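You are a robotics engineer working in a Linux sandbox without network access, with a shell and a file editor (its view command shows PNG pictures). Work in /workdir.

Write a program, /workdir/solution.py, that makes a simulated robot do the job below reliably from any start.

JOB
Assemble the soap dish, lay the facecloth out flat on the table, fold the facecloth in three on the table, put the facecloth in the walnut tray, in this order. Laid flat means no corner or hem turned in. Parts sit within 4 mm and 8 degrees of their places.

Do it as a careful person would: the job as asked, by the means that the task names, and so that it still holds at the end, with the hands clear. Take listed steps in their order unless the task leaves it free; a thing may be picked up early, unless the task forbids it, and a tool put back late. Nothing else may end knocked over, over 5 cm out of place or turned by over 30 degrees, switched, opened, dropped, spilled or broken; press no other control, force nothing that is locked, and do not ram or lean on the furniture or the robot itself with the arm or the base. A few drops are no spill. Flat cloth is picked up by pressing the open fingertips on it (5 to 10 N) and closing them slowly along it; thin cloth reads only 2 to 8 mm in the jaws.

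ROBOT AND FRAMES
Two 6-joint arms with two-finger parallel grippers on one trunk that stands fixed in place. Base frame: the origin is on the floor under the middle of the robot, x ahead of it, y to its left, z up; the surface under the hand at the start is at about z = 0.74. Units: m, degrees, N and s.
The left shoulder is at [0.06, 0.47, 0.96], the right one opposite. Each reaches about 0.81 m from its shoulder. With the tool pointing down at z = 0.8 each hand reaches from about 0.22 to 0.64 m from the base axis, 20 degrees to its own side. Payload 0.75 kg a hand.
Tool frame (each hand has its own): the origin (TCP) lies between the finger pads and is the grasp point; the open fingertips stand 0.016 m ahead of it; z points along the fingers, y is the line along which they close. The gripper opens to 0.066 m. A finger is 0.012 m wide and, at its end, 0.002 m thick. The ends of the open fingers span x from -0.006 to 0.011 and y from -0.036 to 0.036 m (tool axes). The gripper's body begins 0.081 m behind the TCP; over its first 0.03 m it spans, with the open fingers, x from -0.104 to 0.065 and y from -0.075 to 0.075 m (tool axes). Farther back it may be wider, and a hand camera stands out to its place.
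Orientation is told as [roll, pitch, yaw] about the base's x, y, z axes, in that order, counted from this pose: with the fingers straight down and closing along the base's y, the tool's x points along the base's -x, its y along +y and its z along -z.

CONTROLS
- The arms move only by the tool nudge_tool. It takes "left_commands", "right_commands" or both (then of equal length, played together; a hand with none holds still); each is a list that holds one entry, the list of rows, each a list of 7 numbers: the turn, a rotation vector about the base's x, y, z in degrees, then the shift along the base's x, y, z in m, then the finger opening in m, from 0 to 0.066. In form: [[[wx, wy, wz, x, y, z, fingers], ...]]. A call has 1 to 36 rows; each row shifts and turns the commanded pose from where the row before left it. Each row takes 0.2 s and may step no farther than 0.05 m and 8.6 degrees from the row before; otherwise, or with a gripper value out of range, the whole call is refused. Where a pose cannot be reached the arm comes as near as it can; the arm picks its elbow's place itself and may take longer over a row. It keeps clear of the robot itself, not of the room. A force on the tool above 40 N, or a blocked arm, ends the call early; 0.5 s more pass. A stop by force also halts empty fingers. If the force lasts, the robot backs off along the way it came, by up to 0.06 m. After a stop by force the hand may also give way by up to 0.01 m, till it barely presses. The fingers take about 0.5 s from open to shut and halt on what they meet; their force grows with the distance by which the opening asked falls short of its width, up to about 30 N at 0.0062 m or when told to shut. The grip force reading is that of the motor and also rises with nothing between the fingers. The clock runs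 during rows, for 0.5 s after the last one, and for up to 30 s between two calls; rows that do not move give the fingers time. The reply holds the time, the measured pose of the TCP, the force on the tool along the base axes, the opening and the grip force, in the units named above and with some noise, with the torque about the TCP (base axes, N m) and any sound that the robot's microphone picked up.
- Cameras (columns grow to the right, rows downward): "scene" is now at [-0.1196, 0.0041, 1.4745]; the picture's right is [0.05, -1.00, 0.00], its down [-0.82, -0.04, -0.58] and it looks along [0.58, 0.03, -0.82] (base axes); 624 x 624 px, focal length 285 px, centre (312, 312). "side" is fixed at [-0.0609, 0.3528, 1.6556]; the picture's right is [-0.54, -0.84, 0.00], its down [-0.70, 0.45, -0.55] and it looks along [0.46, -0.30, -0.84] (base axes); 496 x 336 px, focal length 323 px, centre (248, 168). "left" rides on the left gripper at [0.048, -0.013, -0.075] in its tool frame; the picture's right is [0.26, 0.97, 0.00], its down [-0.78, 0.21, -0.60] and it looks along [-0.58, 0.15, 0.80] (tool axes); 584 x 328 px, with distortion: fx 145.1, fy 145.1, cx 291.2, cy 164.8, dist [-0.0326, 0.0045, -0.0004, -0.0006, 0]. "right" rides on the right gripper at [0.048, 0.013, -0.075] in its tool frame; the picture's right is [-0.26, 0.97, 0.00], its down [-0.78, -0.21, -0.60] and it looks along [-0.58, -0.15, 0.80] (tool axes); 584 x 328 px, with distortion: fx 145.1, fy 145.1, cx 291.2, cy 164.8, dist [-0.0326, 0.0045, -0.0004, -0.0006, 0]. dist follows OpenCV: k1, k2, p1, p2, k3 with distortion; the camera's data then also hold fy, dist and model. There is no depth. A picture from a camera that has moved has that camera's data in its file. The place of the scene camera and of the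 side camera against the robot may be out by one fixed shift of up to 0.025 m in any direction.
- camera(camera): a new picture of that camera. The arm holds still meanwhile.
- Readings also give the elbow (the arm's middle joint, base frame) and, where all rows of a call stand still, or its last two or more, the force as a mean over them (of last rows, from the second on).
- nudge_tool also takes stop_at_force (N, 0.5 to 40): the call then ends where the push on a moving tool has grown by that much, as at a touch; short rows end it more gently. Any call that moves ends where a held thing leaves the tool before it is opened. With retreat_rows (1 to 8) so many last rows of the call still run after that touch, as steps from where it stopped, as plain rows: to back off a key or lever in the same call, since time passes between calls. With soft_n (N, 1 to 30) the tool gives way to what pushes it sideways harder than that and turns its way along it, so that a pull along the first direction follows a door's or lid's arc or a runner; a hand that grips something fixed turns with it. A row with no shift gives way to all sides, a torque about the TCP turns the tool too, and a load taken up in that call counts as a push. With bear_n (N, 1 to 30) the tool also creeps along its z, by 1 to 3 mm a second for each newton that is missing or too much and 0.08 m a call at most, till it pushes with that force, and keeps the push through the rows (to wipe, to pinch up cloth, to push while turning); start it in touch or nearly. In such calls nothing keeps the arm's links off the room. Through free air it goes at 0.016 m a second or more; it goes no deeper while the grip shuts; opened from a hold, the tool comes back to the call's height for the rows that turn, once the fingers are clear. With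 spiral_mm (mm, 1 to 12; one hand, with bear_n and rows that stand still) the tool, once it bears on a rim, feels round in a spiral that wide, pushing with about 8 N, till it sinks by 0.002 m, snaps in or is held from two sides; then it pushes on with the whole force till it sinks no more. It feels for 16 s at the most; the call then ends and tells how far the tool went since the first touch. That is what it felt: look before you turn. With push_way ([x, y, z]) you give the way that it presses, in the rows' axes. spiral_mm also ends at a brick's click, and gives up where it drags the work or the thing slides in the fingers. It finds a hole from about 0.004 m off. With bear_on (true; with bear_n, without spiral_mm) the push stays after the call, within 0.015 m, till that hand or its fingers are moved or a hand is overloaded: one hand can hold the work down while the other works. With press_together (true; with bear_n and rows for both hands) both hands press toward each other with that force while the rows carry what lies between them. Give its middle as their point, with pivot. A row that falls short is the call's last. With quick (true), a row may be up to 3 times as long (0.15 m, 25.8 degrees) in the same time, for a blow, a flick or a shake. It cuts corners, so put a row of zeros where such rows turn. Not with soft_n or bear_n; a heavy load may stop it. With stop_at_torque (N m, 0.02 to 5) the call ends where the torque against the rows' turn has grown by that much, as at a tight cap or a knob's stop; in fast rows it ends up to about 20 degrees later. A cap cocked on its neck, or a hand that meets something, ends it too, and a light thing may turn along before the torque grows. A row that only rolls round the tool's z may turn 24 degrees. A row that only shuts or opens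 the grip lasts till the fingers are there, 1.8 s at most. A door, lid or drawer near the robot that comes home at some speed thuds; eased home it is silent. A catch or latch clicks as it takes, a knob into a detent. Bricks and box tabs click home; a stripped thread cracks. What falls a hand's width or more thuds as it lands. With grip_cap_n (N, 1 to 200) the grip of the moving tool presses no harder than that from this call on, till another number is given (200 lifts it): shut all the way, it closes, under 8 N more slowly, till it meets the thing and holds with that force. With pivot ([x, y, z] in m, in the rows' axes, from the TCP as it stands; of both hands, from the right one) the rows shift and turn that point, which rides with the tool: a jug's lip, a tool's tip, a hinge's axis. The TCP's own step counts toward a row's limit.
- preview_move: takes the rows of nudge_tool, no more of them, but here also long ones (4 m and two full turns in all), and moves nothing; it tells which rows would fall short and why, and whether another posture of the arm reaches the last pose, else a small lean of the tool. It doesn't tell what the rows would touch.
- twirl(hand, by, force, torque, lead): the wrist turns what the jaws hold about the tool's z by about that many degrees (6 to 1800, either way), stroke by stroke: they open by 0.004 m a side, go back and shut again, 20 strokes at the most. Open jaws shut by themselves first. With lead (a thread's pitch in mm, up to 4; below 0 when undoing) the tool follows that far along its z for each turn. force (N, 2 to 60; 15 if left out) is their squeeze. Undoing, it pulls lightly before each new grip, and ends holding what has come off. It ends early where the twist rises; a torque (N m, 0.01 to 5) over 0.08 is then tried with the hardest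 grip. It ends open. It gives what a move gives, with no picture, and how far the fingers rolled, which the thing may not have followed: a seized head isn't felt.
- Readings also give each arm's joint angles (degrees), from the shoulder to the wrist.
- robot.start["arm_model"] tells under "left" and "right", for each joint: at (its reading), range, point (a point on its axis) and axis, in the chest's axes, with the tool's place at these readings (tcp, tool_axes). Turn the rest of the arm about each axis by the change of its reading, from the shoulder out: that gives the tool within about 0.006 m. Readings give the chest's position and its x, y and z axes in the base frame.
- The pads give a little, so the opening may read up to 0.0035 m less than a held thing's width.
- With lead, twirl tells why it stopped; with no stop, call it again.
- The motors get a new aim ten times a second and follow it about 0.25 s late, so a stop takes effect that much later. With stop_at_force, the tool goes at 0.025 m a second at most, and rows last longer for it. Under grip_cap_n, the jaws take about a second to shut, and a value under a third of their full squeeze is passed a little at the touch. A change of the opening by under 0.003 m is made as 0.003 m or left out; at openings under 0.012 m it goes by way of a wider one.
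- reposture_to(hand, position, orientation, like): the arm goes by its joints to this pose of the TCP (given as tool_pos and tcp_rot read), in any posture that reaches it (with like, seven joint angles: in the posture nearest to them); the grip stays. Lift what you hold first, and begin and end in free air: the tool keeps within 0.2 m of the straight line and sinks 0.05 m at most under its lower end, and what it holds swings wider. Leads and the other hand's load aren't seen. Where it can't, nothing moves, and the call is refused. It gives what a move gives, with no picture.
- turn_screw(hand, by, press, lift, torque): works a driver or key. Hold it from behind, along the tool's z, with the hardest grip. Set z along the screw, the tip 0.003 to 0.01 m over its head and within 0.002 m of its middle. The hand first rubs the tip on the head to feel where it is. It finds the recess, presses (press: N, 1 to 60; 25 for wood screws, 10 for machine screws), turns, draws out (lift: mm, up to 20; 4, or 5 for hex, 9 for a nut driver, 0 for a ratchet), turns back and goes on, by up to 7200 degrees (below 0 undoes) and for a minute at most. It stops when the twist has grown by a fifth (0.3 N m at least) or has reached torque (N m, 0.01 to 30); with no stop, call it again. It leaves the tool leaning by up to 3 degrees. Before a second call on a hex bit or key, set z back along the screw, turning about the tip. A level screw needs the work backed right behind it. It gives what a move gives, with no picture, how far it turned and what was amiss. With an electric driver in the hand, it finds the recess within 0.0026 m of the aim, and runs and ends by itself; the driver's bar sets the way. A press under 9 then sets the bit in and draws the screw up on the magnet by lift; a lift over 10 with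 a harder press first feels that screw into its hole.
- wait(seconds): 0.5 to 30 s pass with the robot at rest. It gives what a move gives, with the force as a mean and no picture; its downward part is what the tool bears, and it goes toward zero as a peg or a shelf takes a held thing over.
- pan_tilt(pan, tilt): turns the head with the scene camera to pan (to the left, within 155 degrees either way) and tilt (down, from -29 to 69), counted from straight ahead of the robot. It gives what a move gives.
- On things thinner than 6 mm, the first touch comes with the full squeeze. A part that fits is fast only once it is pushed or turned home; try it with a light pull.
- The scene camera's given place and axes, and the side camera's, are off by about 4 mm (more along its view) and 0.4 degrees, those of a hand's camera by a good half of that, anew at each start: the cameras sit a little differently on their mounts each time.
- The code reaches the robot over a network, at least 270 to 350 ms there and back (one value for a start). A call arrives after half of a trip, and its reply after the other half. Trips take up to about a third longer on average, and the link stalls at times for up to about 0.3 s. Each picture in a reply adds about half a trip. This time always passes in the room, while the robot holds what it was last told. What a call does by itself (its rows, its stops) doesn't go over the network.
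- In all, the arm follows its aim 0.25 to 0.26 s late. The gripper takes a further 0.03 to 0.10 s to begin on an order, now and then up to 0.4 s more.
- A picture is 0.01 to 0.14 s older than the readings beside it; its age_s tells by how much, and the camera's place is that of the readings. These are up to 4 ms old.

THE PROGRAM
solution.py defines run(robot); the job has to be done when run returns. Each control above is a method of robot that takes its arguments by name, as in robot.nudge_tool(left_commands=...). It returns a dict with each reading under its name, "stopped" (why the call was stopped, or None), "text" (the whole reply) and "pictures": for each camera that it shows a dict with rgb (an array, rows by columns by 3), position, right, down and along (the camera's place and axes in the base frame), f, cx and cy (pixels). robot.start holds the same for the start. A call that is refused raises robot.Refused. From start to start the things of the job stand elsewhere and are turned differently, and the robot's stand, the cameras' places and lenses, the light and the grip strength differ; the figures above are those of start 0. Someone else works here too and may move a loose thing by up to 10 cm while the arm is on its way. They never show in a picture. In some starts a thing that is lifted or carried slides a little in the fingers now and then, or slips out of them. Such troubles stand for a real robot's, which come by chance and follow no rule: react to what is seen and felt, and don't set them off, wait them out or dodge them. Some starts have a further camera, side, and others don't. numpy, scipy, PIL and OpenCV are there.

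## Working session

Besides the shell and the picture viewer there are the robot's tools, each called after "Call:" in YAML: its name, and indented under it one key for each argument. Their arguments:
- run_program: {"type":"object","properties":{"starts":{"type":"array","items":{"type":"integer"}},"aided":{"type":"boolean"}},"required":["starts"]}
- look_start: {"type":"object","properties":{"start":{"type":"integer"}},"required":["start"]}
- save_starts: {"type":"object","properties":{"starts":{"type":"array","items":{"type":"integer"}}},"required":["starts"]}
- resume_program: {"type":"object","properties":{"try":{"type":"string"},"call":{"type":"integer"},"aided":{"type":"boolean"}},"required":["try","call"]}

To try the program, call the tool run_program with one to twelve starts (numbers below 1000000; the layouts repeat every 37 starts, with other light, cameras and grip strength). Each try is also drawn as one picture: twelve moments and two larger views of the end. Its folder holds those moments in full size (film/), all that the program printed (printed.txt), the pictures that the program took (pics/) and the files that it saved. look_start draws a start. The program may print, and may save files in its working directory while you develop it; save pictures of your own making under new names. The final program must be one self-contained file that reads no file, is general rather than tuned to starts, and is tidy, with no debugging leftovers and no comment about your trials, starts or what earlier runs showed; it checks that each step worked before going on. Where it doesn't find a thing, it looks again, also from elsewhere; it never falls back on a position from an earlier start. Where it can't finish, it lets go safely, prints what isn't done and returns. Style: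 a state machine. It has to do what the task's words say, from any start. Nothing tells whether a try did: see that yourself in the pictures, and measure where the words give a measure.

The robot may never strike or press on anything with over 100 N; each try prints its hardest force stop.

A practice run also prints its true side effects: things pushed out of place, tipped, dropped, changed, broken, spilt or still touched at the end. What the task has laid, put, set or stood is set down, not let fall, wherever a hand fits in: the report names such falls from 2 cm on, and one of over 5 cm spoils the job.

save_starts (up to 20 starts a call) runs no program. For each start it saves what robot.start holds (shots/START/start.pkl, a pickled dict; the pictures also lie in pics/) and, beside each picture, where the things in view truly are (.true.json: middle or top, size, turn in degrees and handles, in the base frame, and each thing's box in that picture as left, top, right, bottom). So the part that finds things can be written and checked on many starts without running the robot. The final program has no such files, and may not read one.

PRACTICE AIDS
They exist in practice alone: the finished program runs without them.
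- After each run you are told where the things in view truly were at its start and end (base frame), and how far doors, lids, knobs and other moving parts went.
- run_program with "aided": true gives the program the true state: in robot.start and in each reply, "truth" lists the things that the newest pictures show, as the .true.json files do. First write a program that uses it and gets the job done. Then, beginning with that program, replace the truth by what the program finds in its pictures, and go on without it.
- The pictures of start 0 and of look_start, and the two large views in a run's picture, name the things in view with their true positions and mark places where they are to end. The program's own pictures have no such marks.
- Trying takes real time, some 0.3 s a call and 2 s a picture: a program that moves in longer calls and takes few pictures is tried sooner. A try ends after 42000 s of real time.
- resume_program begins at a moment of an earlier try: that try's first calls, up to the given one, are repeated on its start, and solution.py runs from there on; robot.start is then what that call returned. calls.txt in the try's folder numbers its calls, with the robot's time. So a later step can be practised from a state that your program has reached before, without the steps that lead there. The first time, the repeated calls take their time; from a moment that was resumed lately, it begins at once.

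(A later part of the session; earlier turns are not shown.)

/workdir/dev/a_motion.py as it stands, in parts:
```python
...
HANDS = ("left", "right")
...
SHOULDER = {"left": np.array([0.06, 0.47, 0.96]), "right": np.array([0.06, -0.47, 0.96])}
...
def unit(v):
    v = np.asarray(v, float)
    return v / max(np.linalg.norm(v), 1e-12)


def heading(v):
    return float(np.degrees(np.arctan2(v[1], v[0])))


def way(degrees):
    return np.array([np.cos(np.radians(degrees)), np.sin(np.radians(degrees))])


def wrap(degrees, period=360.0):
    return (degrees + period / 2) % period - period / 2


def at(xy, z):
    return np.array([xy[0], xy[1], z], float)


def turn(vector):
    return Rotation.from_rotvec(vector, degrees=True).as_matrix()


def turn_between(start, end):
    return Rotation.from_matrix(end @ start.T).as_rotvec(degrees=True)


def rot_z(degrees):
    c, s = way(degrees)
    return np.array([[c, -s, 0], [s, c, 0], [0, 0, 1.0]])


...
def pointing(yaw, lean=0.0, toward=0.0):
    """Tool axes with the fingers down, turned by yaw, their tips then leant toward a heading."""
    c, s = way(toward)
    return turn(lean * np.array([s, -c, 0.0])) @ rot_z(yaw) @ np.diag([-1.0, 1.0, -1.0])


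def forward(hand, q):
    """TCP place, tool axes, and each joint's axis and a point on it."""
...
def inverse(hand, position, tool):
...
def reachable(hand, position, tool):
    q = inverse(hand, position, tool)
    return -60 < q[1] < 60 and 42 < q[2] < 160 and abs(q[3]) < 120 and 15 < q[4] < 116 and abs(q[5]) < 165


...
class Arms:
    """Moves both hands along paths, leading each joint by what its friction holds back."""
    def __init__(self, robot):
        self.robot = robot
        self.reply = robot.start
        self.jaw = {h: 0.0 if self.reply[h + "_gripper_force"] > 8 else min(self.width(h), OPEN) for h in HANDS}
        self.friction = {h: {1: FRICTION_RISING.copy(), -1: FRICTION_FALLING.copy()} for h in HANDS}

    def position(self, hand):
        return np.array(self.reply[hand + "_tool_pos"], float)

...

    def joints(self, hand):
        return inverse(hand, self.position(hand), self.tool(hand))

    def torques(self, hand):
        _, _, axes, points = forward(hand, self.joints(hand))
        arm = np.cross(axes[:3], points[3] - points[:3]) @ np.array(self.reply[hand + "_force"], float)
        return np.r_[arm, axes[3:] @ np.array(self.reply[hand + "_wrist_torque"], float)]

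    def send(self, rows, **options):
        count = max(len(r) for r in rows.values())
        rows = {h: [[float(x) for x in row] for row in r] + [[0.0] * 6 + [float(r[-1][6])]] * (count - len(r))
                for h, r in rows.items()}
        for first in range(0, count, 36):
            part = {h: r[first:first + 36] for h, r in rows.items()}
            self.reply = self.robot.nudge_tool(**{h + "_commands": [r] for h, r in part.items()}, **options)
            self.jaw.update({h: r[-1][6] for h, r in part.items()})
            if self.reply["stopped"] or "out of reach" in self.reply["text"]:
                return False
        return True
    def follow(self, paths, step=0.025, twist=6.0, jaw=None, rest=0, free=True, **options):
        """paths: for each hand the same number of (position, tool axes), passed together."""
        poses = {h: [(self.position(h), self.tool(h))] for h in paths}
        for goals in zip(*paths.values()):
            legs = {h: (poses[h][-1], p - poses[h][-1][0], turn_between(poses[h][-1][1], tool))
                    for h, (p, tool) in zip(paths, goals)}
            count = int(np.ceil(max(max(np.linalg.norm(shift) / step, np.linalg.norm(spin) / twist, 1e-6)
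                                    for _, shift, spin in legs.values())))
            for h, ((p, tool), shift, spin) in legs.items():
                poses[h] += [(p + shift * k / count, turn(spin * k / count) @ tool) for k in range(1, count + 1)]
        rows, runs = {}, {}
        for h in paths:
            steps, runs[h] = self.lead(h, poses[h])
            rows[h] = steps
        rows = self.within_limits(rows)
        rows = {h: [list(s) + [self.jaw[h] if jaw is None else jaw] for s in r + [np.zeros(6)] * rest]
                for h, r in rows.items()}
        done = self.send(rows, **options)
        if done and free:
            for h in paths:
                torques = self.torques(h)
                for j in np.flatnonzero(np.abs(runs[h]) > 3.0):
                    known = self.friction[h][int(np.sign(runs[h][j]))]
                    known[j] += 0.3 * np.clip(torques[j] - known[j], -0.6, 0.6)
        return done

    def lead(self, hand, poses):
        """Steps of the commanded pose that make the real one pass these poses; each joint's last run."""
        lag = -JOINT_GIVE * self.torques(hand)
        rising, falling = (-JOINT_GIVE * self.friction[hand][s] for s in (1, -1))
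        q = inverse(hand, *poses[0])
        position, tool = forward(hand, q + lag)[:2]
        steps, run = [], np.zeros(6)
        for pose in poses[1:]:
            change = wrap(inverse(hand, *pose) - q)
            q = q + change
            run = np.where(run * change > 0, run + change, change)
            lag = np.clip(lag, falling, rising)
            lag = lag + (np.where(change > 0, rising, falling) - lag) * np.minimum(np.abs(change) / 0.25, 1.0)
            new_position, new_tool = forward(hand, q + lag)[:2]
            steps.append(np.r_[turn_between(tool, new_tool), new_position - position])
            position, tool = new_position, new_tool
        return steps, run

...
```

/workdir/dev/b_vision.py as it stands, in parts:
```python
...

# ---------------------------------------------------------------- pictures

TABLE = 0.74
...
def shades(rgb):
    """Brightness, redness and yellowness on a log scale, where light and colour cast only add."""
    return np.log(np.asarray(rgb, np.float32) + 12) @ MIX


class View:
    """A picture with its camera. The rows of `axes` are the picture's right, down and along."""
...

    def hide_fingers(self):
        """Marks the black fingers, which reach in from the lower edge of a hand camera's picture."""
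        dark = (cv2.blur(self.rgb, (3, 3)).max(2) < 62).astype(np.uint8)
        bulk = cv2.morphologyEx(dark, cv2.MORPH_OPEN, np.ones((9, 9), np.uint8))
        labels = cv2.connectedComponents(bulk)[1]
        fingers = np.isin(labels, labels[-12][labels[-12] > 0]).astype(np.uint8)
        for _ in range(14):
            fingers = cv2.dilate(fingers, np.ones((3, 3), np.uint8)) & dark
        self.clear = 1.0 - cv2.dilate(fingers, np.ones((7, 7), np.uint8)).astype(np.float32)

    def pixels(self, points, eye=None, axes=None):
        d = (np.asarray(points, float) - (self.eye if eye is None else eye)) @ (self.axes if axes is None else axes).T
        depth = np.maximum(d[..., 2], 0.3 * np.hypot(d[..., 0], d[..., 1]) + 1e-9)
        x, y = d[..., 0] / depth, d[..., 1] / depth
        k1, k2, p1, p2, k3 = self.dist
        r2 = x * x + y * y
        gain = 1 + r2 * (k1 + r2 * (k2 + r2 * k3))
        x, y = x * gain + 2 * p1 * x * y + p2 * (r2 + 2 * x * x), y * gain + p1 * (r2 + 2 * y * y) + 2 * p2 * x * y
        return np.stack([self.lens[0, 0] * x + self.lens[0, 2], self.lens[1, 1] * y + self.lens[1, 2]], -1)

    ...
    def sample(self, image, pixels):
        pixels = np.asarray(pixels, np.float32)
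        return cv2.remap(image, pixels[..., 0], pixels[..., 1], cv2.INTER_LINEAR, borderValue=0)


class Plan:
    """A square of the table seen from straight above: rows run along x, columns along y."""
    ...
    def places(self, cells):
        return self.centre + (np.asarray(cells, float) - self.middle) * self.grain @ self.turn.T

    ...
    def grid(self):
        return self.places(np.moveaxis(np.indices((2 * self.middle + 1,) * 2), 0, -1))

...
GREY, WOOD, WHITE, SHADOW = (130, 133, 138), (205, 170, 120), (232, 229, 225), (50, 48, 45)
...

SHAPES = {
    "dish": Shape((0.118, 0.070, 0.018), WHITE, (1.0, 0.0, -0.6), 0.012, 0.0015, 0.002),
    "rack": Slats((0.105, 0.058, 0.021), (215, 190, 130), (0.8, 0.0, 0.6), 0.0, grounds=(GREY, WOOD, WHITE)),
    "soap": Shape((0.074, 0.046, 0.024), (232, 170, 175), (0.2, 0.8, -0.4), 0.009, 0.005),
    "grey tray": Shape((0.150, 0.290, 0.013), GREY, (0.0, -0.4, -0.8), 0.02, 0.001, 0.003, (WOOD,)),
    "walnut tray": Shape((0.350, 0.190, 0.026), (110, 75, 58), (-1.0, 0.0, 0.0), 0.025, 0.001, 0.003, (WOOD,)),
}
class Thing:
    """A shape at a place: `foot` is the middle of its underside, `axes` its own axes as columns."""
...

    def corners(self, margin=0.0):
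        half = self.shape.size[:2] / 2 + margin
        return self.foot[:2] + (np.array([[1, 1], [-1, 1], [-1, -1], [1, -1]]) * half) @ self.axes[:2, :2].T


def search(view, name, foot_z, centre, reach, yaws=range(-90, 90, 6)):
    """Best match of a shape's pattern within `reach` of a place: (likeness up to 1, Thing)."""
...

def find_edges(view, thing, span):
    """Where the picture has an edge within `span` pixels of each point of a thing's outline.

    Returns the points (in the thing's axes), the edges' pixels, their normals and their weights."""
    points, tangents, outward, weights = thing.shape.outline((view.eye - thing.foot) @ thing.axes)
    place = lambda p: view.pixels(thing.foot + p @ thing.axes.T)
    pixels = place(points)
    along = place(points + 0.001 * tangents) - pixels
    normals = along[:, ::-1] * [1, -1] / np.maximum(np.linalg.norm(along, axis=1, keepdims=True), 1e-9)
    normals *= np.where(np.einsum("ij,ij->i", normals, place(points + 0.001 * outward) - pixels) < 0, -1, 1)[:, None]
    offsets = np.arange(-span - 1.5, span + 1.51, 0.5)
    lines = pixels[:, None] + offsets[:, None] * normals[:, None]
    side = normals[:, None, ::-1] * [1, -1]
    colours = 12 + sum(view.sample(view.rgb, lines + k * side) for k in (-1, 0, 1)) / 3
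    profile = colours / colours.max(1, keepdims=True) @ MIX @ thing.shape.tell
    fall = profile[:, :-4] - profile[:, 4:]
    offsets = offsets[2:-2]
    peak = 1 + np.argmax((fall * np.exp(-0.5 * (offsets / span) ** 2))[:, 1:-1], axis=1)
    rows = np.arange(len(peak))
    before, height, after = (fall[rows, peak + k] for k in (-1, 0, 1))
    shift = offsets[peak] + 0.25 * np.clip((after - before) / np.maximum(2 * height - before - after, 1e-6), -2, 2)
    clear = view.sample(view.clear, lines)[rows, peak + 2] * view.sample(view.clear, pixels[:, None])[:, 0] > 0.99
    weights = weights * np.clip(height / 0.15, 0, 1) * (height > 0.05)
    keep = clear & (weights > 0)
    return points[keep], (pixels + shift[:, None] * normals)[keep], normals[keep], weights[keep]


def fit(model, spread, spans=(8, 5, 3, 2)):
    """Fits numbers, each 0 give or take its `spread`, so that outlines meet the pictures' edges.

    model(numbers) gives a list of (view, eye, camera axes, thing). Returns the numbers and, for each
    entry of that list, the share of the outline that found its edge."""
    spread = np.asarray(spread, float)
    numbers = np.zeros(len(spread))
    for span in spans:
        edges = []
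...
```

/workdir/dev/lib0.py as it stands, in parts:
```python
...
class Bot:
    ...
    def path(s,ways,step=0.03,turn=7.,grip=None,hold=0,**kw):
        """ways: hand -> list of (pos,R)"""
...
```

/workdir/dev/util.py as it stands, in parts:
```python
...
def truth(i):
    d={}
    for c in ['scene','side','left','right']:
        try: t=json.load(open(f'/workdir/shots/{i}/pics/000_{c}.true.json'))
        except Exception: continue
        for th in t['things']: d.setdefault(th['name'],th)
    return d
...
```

View /workdir/view/s.png

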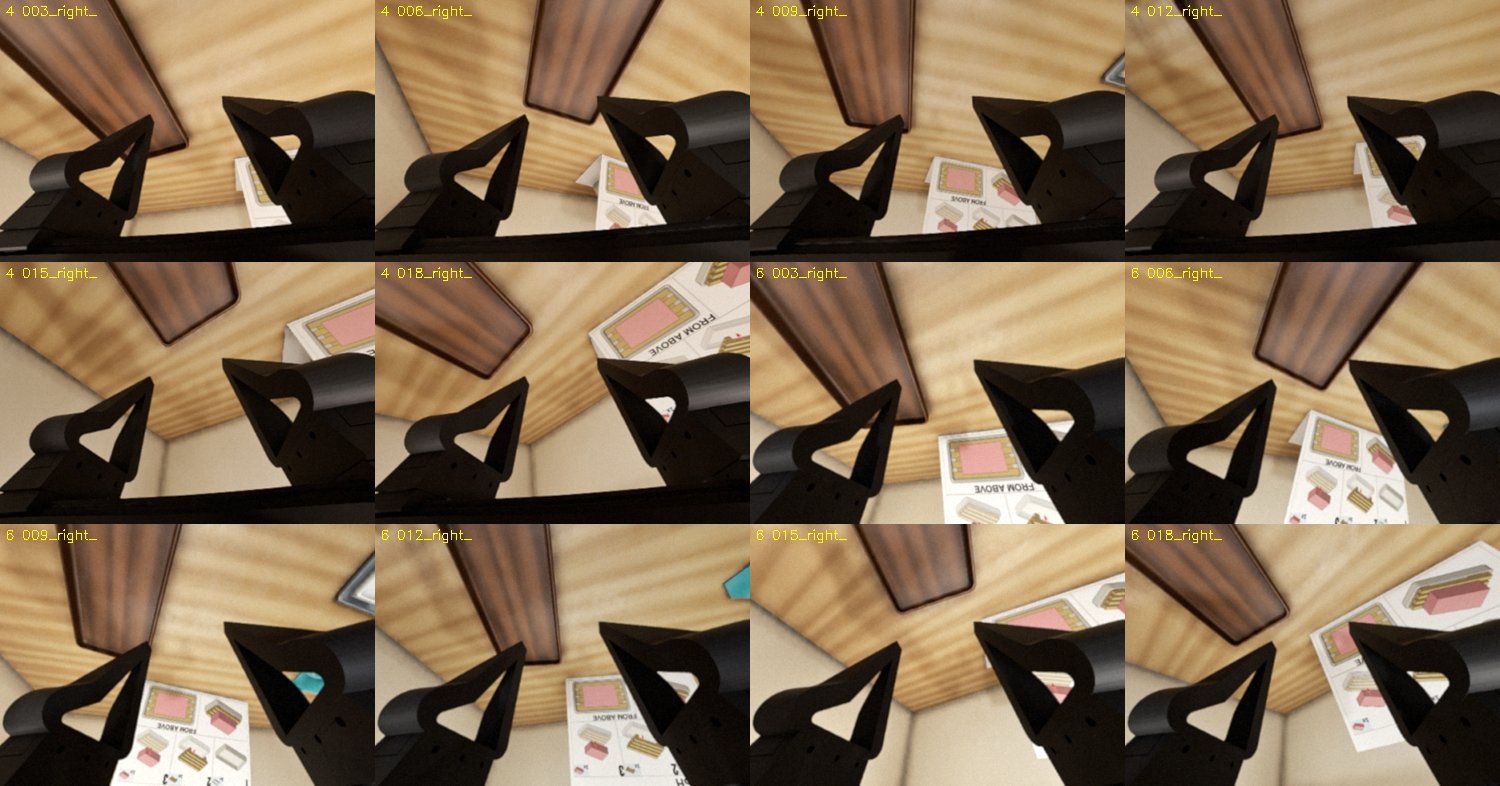

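```bash
cd /workdir; python3 - <<'E'
s=open('dev/a_motion.py').read()
s=s.replace('''        self.reply = robot.start
''','''        self.reply = robot.start
        self.offsets = {h: np.zeros(6) for h in HANDS}
''')
a=s.index("    def position(self, hand):"); b=s.index("    def torques(self, hand):")
s=s[:a]+'''    def joints(self, hand):
        """The joint angles as the motors read them."""
        turned = Rotation.from_euler("xyz", self.reply[hand + "_tcp_rot"], degrees=True).as_matrix()
        return inverse(hand, np.array(self.reply[hand + "_tool_pos"], float), turned @ pointing(0))

    def pose(self, hand):
        return forward(hand, self.joints(hand) + self.offsets[hand])[:2]

    def position(self, hand):
        return self.pose(hand)[0]

    def tool(self, hand):
        return self.pose(hand)[1]

    def width(self, hand):
        return float(self.reply[hand + "_grip_width"])

'''+s[b:]
s=s.replace("poses = {h: [(self.position(h), self.tool(h))] for h in paths}","poses = {h: [self.pose(h)] for h in paths}")
s=s.replace('''        q = inverse(hand, *poses[0])
''','''        q = inverse(hand, *poses[0]) - self.offsets[hand]
''').replace("change = wrap(inverse(hand, *pose) - q)","change = wrap(inverse(hand, *pose) - self.offsets[hand] - q)")
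open('dev/a_motion.py','w').write(s)

s=open('dev/b_vision.py').read()
s=s.replace('''    def pixels(self, points, eye=None, axes=None):''','''    def wood(self):
        """The shades of the bare table top in this picture."""
        pixels = Plan((0.45, 0.0), 0.4, 0.008).pixels(self, TABLE)
        seen = self.sample(self.shades, pixels)[self.sample(self.clear, pixels) > 0.9]
        wood = seen[(seen[:, 0] > 4.6) & (seen[:, 2] > 0.15)]
        return np.median(wood, axis=0) if len(wood) > 50 else shades(WOOD)

    def pixels(self, points, eye=None, axes=None):''')
s=s.replace('''    def corners(self, margin=0.0):''','''    def moved(self, by):
        """The thing shifted along x, y, z and turned about z, x, y; numbers left out are 0."""
        x, y, yaw, z, roll, pitch = np.r_[by, np.zeros(6 - len(by))]
        return Thing(self.name, self.foot + [x, y, z], turn([roll, pitch, yaw]) @ self.axes)

    def corners(self, margin=0.0):''').replace('"""The thing shifted along x, y, z and turned about z, x, y; numbers left out are 0."""','"""The thing moved by x, y, yaw and, if they are given, by z, roll and pitch."""')
s=s.replace('''def find_edges(view, thing, span):''','''def search_tray(view, name, centre, reach):
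    """Where a tray's footprint covers most of its colour, with bare table round it: (likeness, Thing)."""
    size, grain = SHAPES[name].size, 0.005
    plan = Plan(centre, reach + 0.23, grain)
    pixels = plan.pixels(view, TABLE + 0.7 * size[2])
    light, red, yellow = np.moveaxis(view.sample(view.shades, pixels) - view.wood(), -1, 0)
    if name == "walnut tray":
        tray, other = (light < -0.25) & (red > 0.08) & (red - yellow > 0.15), light > -0.22
    else:
        tray, other = (yellow < -0.27) & (light > -1.0) & (red > -0.7), (yellow > -0.2) & (light > -1.0)
    votes = (tray.astype(np.float32) - other) * (view.sample(view.clear, pixels) > 0.9)
    best = (-1.0, None)
    for yaw in range(-90, 90, 3):
        outside = (np.abs(Plan((0, 0), 0.23, grain, -yaw).grid()) - size[:2] / 2).max(-1)
        inner, ring = outside < 0, (outside >= 0) & (outside < 0.025)
        likeness = cv2.matchTemplate(votes, np.float32(0.65 * inner / inner.sum() - 0.35 * ring / ring.sum()), cv2.TM_CCORR)
        cell = np.array(np.unravel_index(np.argmax(likeness), likeness.shape))
        if likeness.max() > best[0]:
            best = (float(likeness.max()), Thing(name, at(plan.places(cell + len(inner) // 2), TABLE), rot_z(yaw)))
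    return best


def find_edges(view, thing, span):''')
a=s.index("def fit(model, spread")
s=s[:a]+'''def fit(model, spread, spans=(8, 5, 3, 2), known=None):
    """Fits numbers, each 0 give or take its `spread`, so that outlines meet the pictures' edges.

    model(numbers) gives a list of (view, eye, camera axes, thing); `known` edges of theirs are met first.
    Returns the numbers and, for each of that list, its edges and the share of its outline that met them."""
    spread = np.asarray(spread, float)
    numbers = np.zeros(len(spread))

    def misses(x):
        return [np.einsum("ij,ij->i", view.pixels(t.foot + points @ t.axes.T, eye, axes) - pixels, normals)
                for (view, eye, axes, t), (points, pixels, normals, _) in zip(model(x * spread), edges)]

    for span, edges in [(s, known) for s in (60, 20, 6) if known] + [(s, None) for s in spans]:
        edges = edges or [find_edges(view.posed(eye, axes), t, span) for view, eye, axes, t in model(numbers * spread)]
        weights = np.concatenate([e[3] for e in edges])
        now = np.concatenate(misses(numbers))
        slopes = np.stack([np.concatenate(misses(numbers + 1e-3 * e)) - now for e in np.eye(len(spread))], 1) / 1e-3
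        change = np.zeros(len(spread))
        for scale in np.geomspace(span, span / 3, 6):
            trust = 0.5 * weights / (1 + ((now + slopes @ change) / scale) ** 2) ** 2
            normal = slopes.T @ (slopes * trust[:, None]) + np.eye(len(spread))
            change = -np.linalg.solve(normal, slopes.T @ (trust * now) + numbers)
        numbers = numbers + change
    shares = [float(edge[3][np.abs(miss) < 1.0].sum() / t.shape.outline((eye - t.foot) @ t.axes)[3].sum())
              for (_, eye, _, t), miss, edge in zip(model(numbers * spread), misses(numbers), edges)]
    return numbers * spread, edges, shares


def refine(view, thing, spread=(0.006, 0.006, 5.0), spans=(6, 4, 2)):
    """Fits a thing to a picture: (share of its outline that was met, Thing, edges)."""
    by, edges, shares = fit(lambda x: [(view, view.eye, view.axes, thing.moved(x))], spread, spans)
    return shares[0], thing.moved(by), edges[0]
'''
s=s.replace('''    def hide_fingers(self):''','''    def posed(self, eye, axes):
        view = copy.copy(self)
        view.eye, view.axes = eye, axes
        return view

    def hide_fingers(self):''')
s=s.replace('''SHAPES = {
''','''class Fingertips:
    """The edges of the open fingers near their tips, in the tool's axes."""
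    tell = np.array([-1.0, 0.0, 0.0])

    @staticmethod
    def outline(eye):
        far, near = np.array([-0.0006, 0.0324, 0.015]), np.array([0.0094, 0.0326, 0.015])
        lines = [(far, near, (0, 0, 1), np.linspace(0.3, 0.7, 4)),
                 (far, (-0.0122, 0.0355, -0.02), (-1, 0, 0), np.linspace(0.1, 0.8, 8)),
                 (near, (0.0112, 0.048, -0.004), (1, 0, 0), np.linspace(0.15, 0.8, 8))]
        rows = [(mirror * (start + share * (end - start)), mirror * unit(end - start), outward)
                for mirror in np.array([[1, 1, 1], [1, -1, 1]]) for start, end, outward, shares in lines for share in shares]
        return *np.moveaxis(np.array(rows), 1, 0), np.ones(len(rows))


SHAPES = {
    "fingertips": Fingertips,
''')
open('dev/b_vision.py','w').write(s)
s=open('dev/a_motion.py').read()
open('dev/a_motion.py','w').write("import copy\n\n"+s)
E
cat > dev/c_eyes.py <<'E'
from b_vision import *  # JOIN

# ---------------------------------------------------------------- the cameras and the arms' errors

PARTS = ("dish", "rack", "soap")
TRAYS = ("grey tray", "walnut tray")
TRAY_FLOOR = TABLE + 0.006
ASIDE = {h: (SHOULDER[h] + [0.2, side * 0.22, 0.09], pointing(side * 20)) for h, side in zip(HANDS, (1, -1))}
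ERROR_SPREAD = {"scene": [0.015] * 3 + [0.4] * 3, "left": [1.5, 0.8, 1.0, 3.0, 2.0, 3.0], "right": [1.5, 0.8, 1.0, 3.0, 2.0, 3.0]}


def viewpoint(hand, target, distance, yaw, lean=0.0, toward=180.0):
    """A pose from which the hand's camera sees `target` clear of the fingers, as near as the arm gets."""
    for _ in range(40):
        tool = pointing(yaw, lean, toward)
        position = target - tool @ [0.048 - 0.1 * distance, 0.0, distance - 0.075]
        if reachable(hand, position, tool):
            break
        outward = lean * way(toward) + 3 * way(heading(target - SHOULDER[hand]))
        lean, toward = np.linalg.norm(outward), heading(outward)
    return position, tool


class Eyes:
    """Takes pictures and gives each the place that its camera truly had."""

    def __init__(self, arms):
        self.arms = arms
        self.errors = {"scene": np.zeros(6), **arms.offsets}
        self.mounts = {}

    def look(self, camera):
        self.arms.reply = self.arms.robot.camera(camera=camera)
        return self.view(camera, self.arms.reply["pictures"][camera])

    def view(self, camera, picture):
        view = View(picture)
        view.camera = camera
        if camera in HANDS:
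            view.joints = self.arms.joints(camera)
        if camera not in self.mounts:
            self.mounts[camera] = self.measure_mount(view) if camera in HANDS else (view.eye, view.axes)
        if camera in HANDS:
            view.hide_fingers()
        view.eye, view.axes = self.camera_pose(view, self.errors[camera])
        return view

    @staticmethod
    def measure_mount(view):
        """A hand camera's place and axes on its tool, from where it sees the open fingertips."""
        position, tool = forward(view.camera, view.joints)[:2]
        eye, axes = (view.eye - position) @ tool, view.axes @ tool
        tips = Thing("fingertips", np.zeros(3), np.eye(3))
        fits = [fit(lambda x: [(view, eye + x, axes, tips)], [0.003] * 3, spans) for spans in ((5, 3, 2), (12, 8, 5, 3, 2))]
        shift, _, shares = max(fits, key=lambda f: f[2][0])
        return eye + (shift if shares[0] > 0.5 else 0), axes

    def camera_pose(self, view, error):
        eye, axes = self.mounts[view.camera]
        if view.camera not in HANDS:
            return eye + error[:3], axes @ turn(error[3:])
        position, tool = forward(view.camera, view.joints + error)[:2]
        return position + tool @ eye, axes @ tool.T

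    def calibrate(self, views, things):
        """Finds the errors of both arms and of the scene camera with which all pictures show the same things.

        Returns the things where they truly are, and for each camera how much of them it met."""
        seen = []
        for view in views:
            for thing in things.values():
                likeness, found = find(view, thing.name, thing.foot, 0.08)
                if found:
                    tilts = [0.01, 0.01, 4.0] + ([0.008, 4.0, 4.0] if view.camera in HANDS else [0.012, 0.4, 0.4])
                    share, _, edges = refine(view, found, tilts, (8, 6, 4, 2))
                    if share > 0.35:
                        seen.append((view, thing.name, edges))
        cameras, names = list(self.errors), list(things)
        spread = np.r_[np.ravel([ERROR_SPREAD[c] for c in cameras]), [0.05, 0.05, 10.0] * len(names),
                       ([0.0004] * 3 + [0.1] * 3) * len(views)]

        def unpack(x):
            errors, moves, plays = np.split(x, np.cumsum([6 * len(cameras), 3 * len(names)]))
            return (dict(zip(cameras, errors.reshape(-1, 6))),
                    {n: things[n].moved(by) for n, by in zip(names, moves.reshape(-1, 3))}, plays.reshape(-1, 6))

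        def model(x):
            errors, placed, plays = unpack(x)
            poses = {}
            for view, play in zip(views, plays):
                eye, axes = self.camera_pose(view, errors[view.camera])
                poses[view] = (eye + play[:3], axes @ turn(play[3:]))
            return [(view, *poses[view], placed[name]) for view, name, _ in seen]

        if not seen:
            return things, dict.fromkeys(cameras, 0.0)
        numbers, _, shares = fit(model, spread, (3, 2), [edges for _, _, edges in seen])
        errors, placed, self.plays = unpack(numbers)
        self.shares = [(views.index(v), n[:4], round(s, 2)) for (v, n, _), s in zip(seen, shares)]  # DEV
        for camera in cameras:
            self.errors[camera][:] = errors[camera]
        return placed, {c: sum(s for (view, _, _), s in zip(seen, shares) if view.camera == c) for c in cameras}


def find(view, name, centre, reach, foot_z=TRAY_FLOOR):
    """Roughly where a picture shows a thing: (likeness, Thing or None)."""
    likeness, thing = search_tray(view, name, centre, reach) if name in TRAYS else search(view, name, foot_z, centre, reach)
    return likeness, thing if likeness > (0.4 if name in TRAYS else 0.45) else None
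E
cat > dev/dbg.py <<'E'
import pickle, numpy as np
np.set_printoptions(precision=3,suppress=True,linewidth=200)
class Dbg:
    """wraps the robot: saves each picture with readings and truth"""
    def __init__(s,robot):
        s.robot=robot; s.n=0; s.truth={}; s.start=robot.start; s.Refused=robot.Refused; s.tag=''; s.take(robot.start); s.r=robot.start; s.extra=lambda:{}
    def take(s,r):
        s.r=r
        for t in r.get('truth',[])[::-1]: s.truth[t['name']]=t
        return r
    def __getattr__(s,k):
        f=getattr(s.robot,k); return lambda **kw: s.take(f(**kw))
    def camera(s,camera):
        r=s.take(s.robot.camera(camera=camera)); p=dict(r['pictures'][camera])
        p['reading']={k:v for k,v in r.items() if k not in('pictures','text','truth')}; p['truth']=dict(s.truth); p['cam']=camera; p['tag']=s.tag; p.update(s.extra())
        pickle.dump(p,open('p%03d_%s_%s.pkl'%(s.n,camera,s.tag),'wb')); s.n+=1
        return r
    def pic(s,cam,tag='',quiet=False):
        s.tag=tag; s.camera(cam); s.tag=''
        c=s.truth.get('facecloth')
        if c and not quiet: print('   pic',s.n-1,cam,tag,c['own_corners'],c['lies_open'],c['top_z'], {k:v for k,v in c.items() if k not in('own_corners','lies_open','top_z','name','corners','box','centre')})
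    def corners(s): return np.array(s.truth['facecloth']['own_corners'])
    def show(s,tag,hs=('left','right')):
        r=s.r
        print('%-10s t=%.1f stop=%s'%(tag,r['t'],r['stopped']),*['| %s %s %s F%s w%s'%(h[0],r[h+'_tool_pos'],r[h+'_tcp_rot'],r[h+'_force'],r[h+'_grip_width']) for h in hs],*[l for l in r['text'].split('\n') if 'reach' in l or 'sound' in l])
E
cat > solution.py <<'E'
import sys; sys.path.insert(0,'/workdir/dev')
from c_eyes import *
from dbg import *
def run(robot):
    d=Dbg(robot); a=Arms(d); e=Eyes(a)
    def go(goals,**k):
        a.go(goals,step=0.04,twist=8,**k); print('err',*[(np.round((a.position(h)-p)*1000,1),np.round(turn_between(R,a.tool(h)),1)) for h,(p,R) in goals.items()],a.reply['stopped'],'out of reach' in a.reply['text'])
    go(ASIDE); e.look('scene')
    g=at(d.truth['grey soap tray']['centre'],.75); w=at(d.truth['walnut tray'].get('top') or d.truth['walnut tray']['centre'],.75)
    for l,r in (((0.30,0,10),(0.38,0,10)),((0.22,-35,15,90),(0.3,-65,10,-60))):
        go({'left':viewpoint('left',g,*l),'right':viewpoint('right',w,*r)}); e.look('left'); e.look('right')
    go({'left':viewpoint('left',w,0.48,0,35,-90),'right':ASIDE['right']}); e.look('left')
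    go({'left':ASIDE['left'],'right':viewpoint('right',g,0.36,0,30,90)}); e.look('right')
    go(ASIDE); e.look('scene')
E
```

```text
(no output)
```

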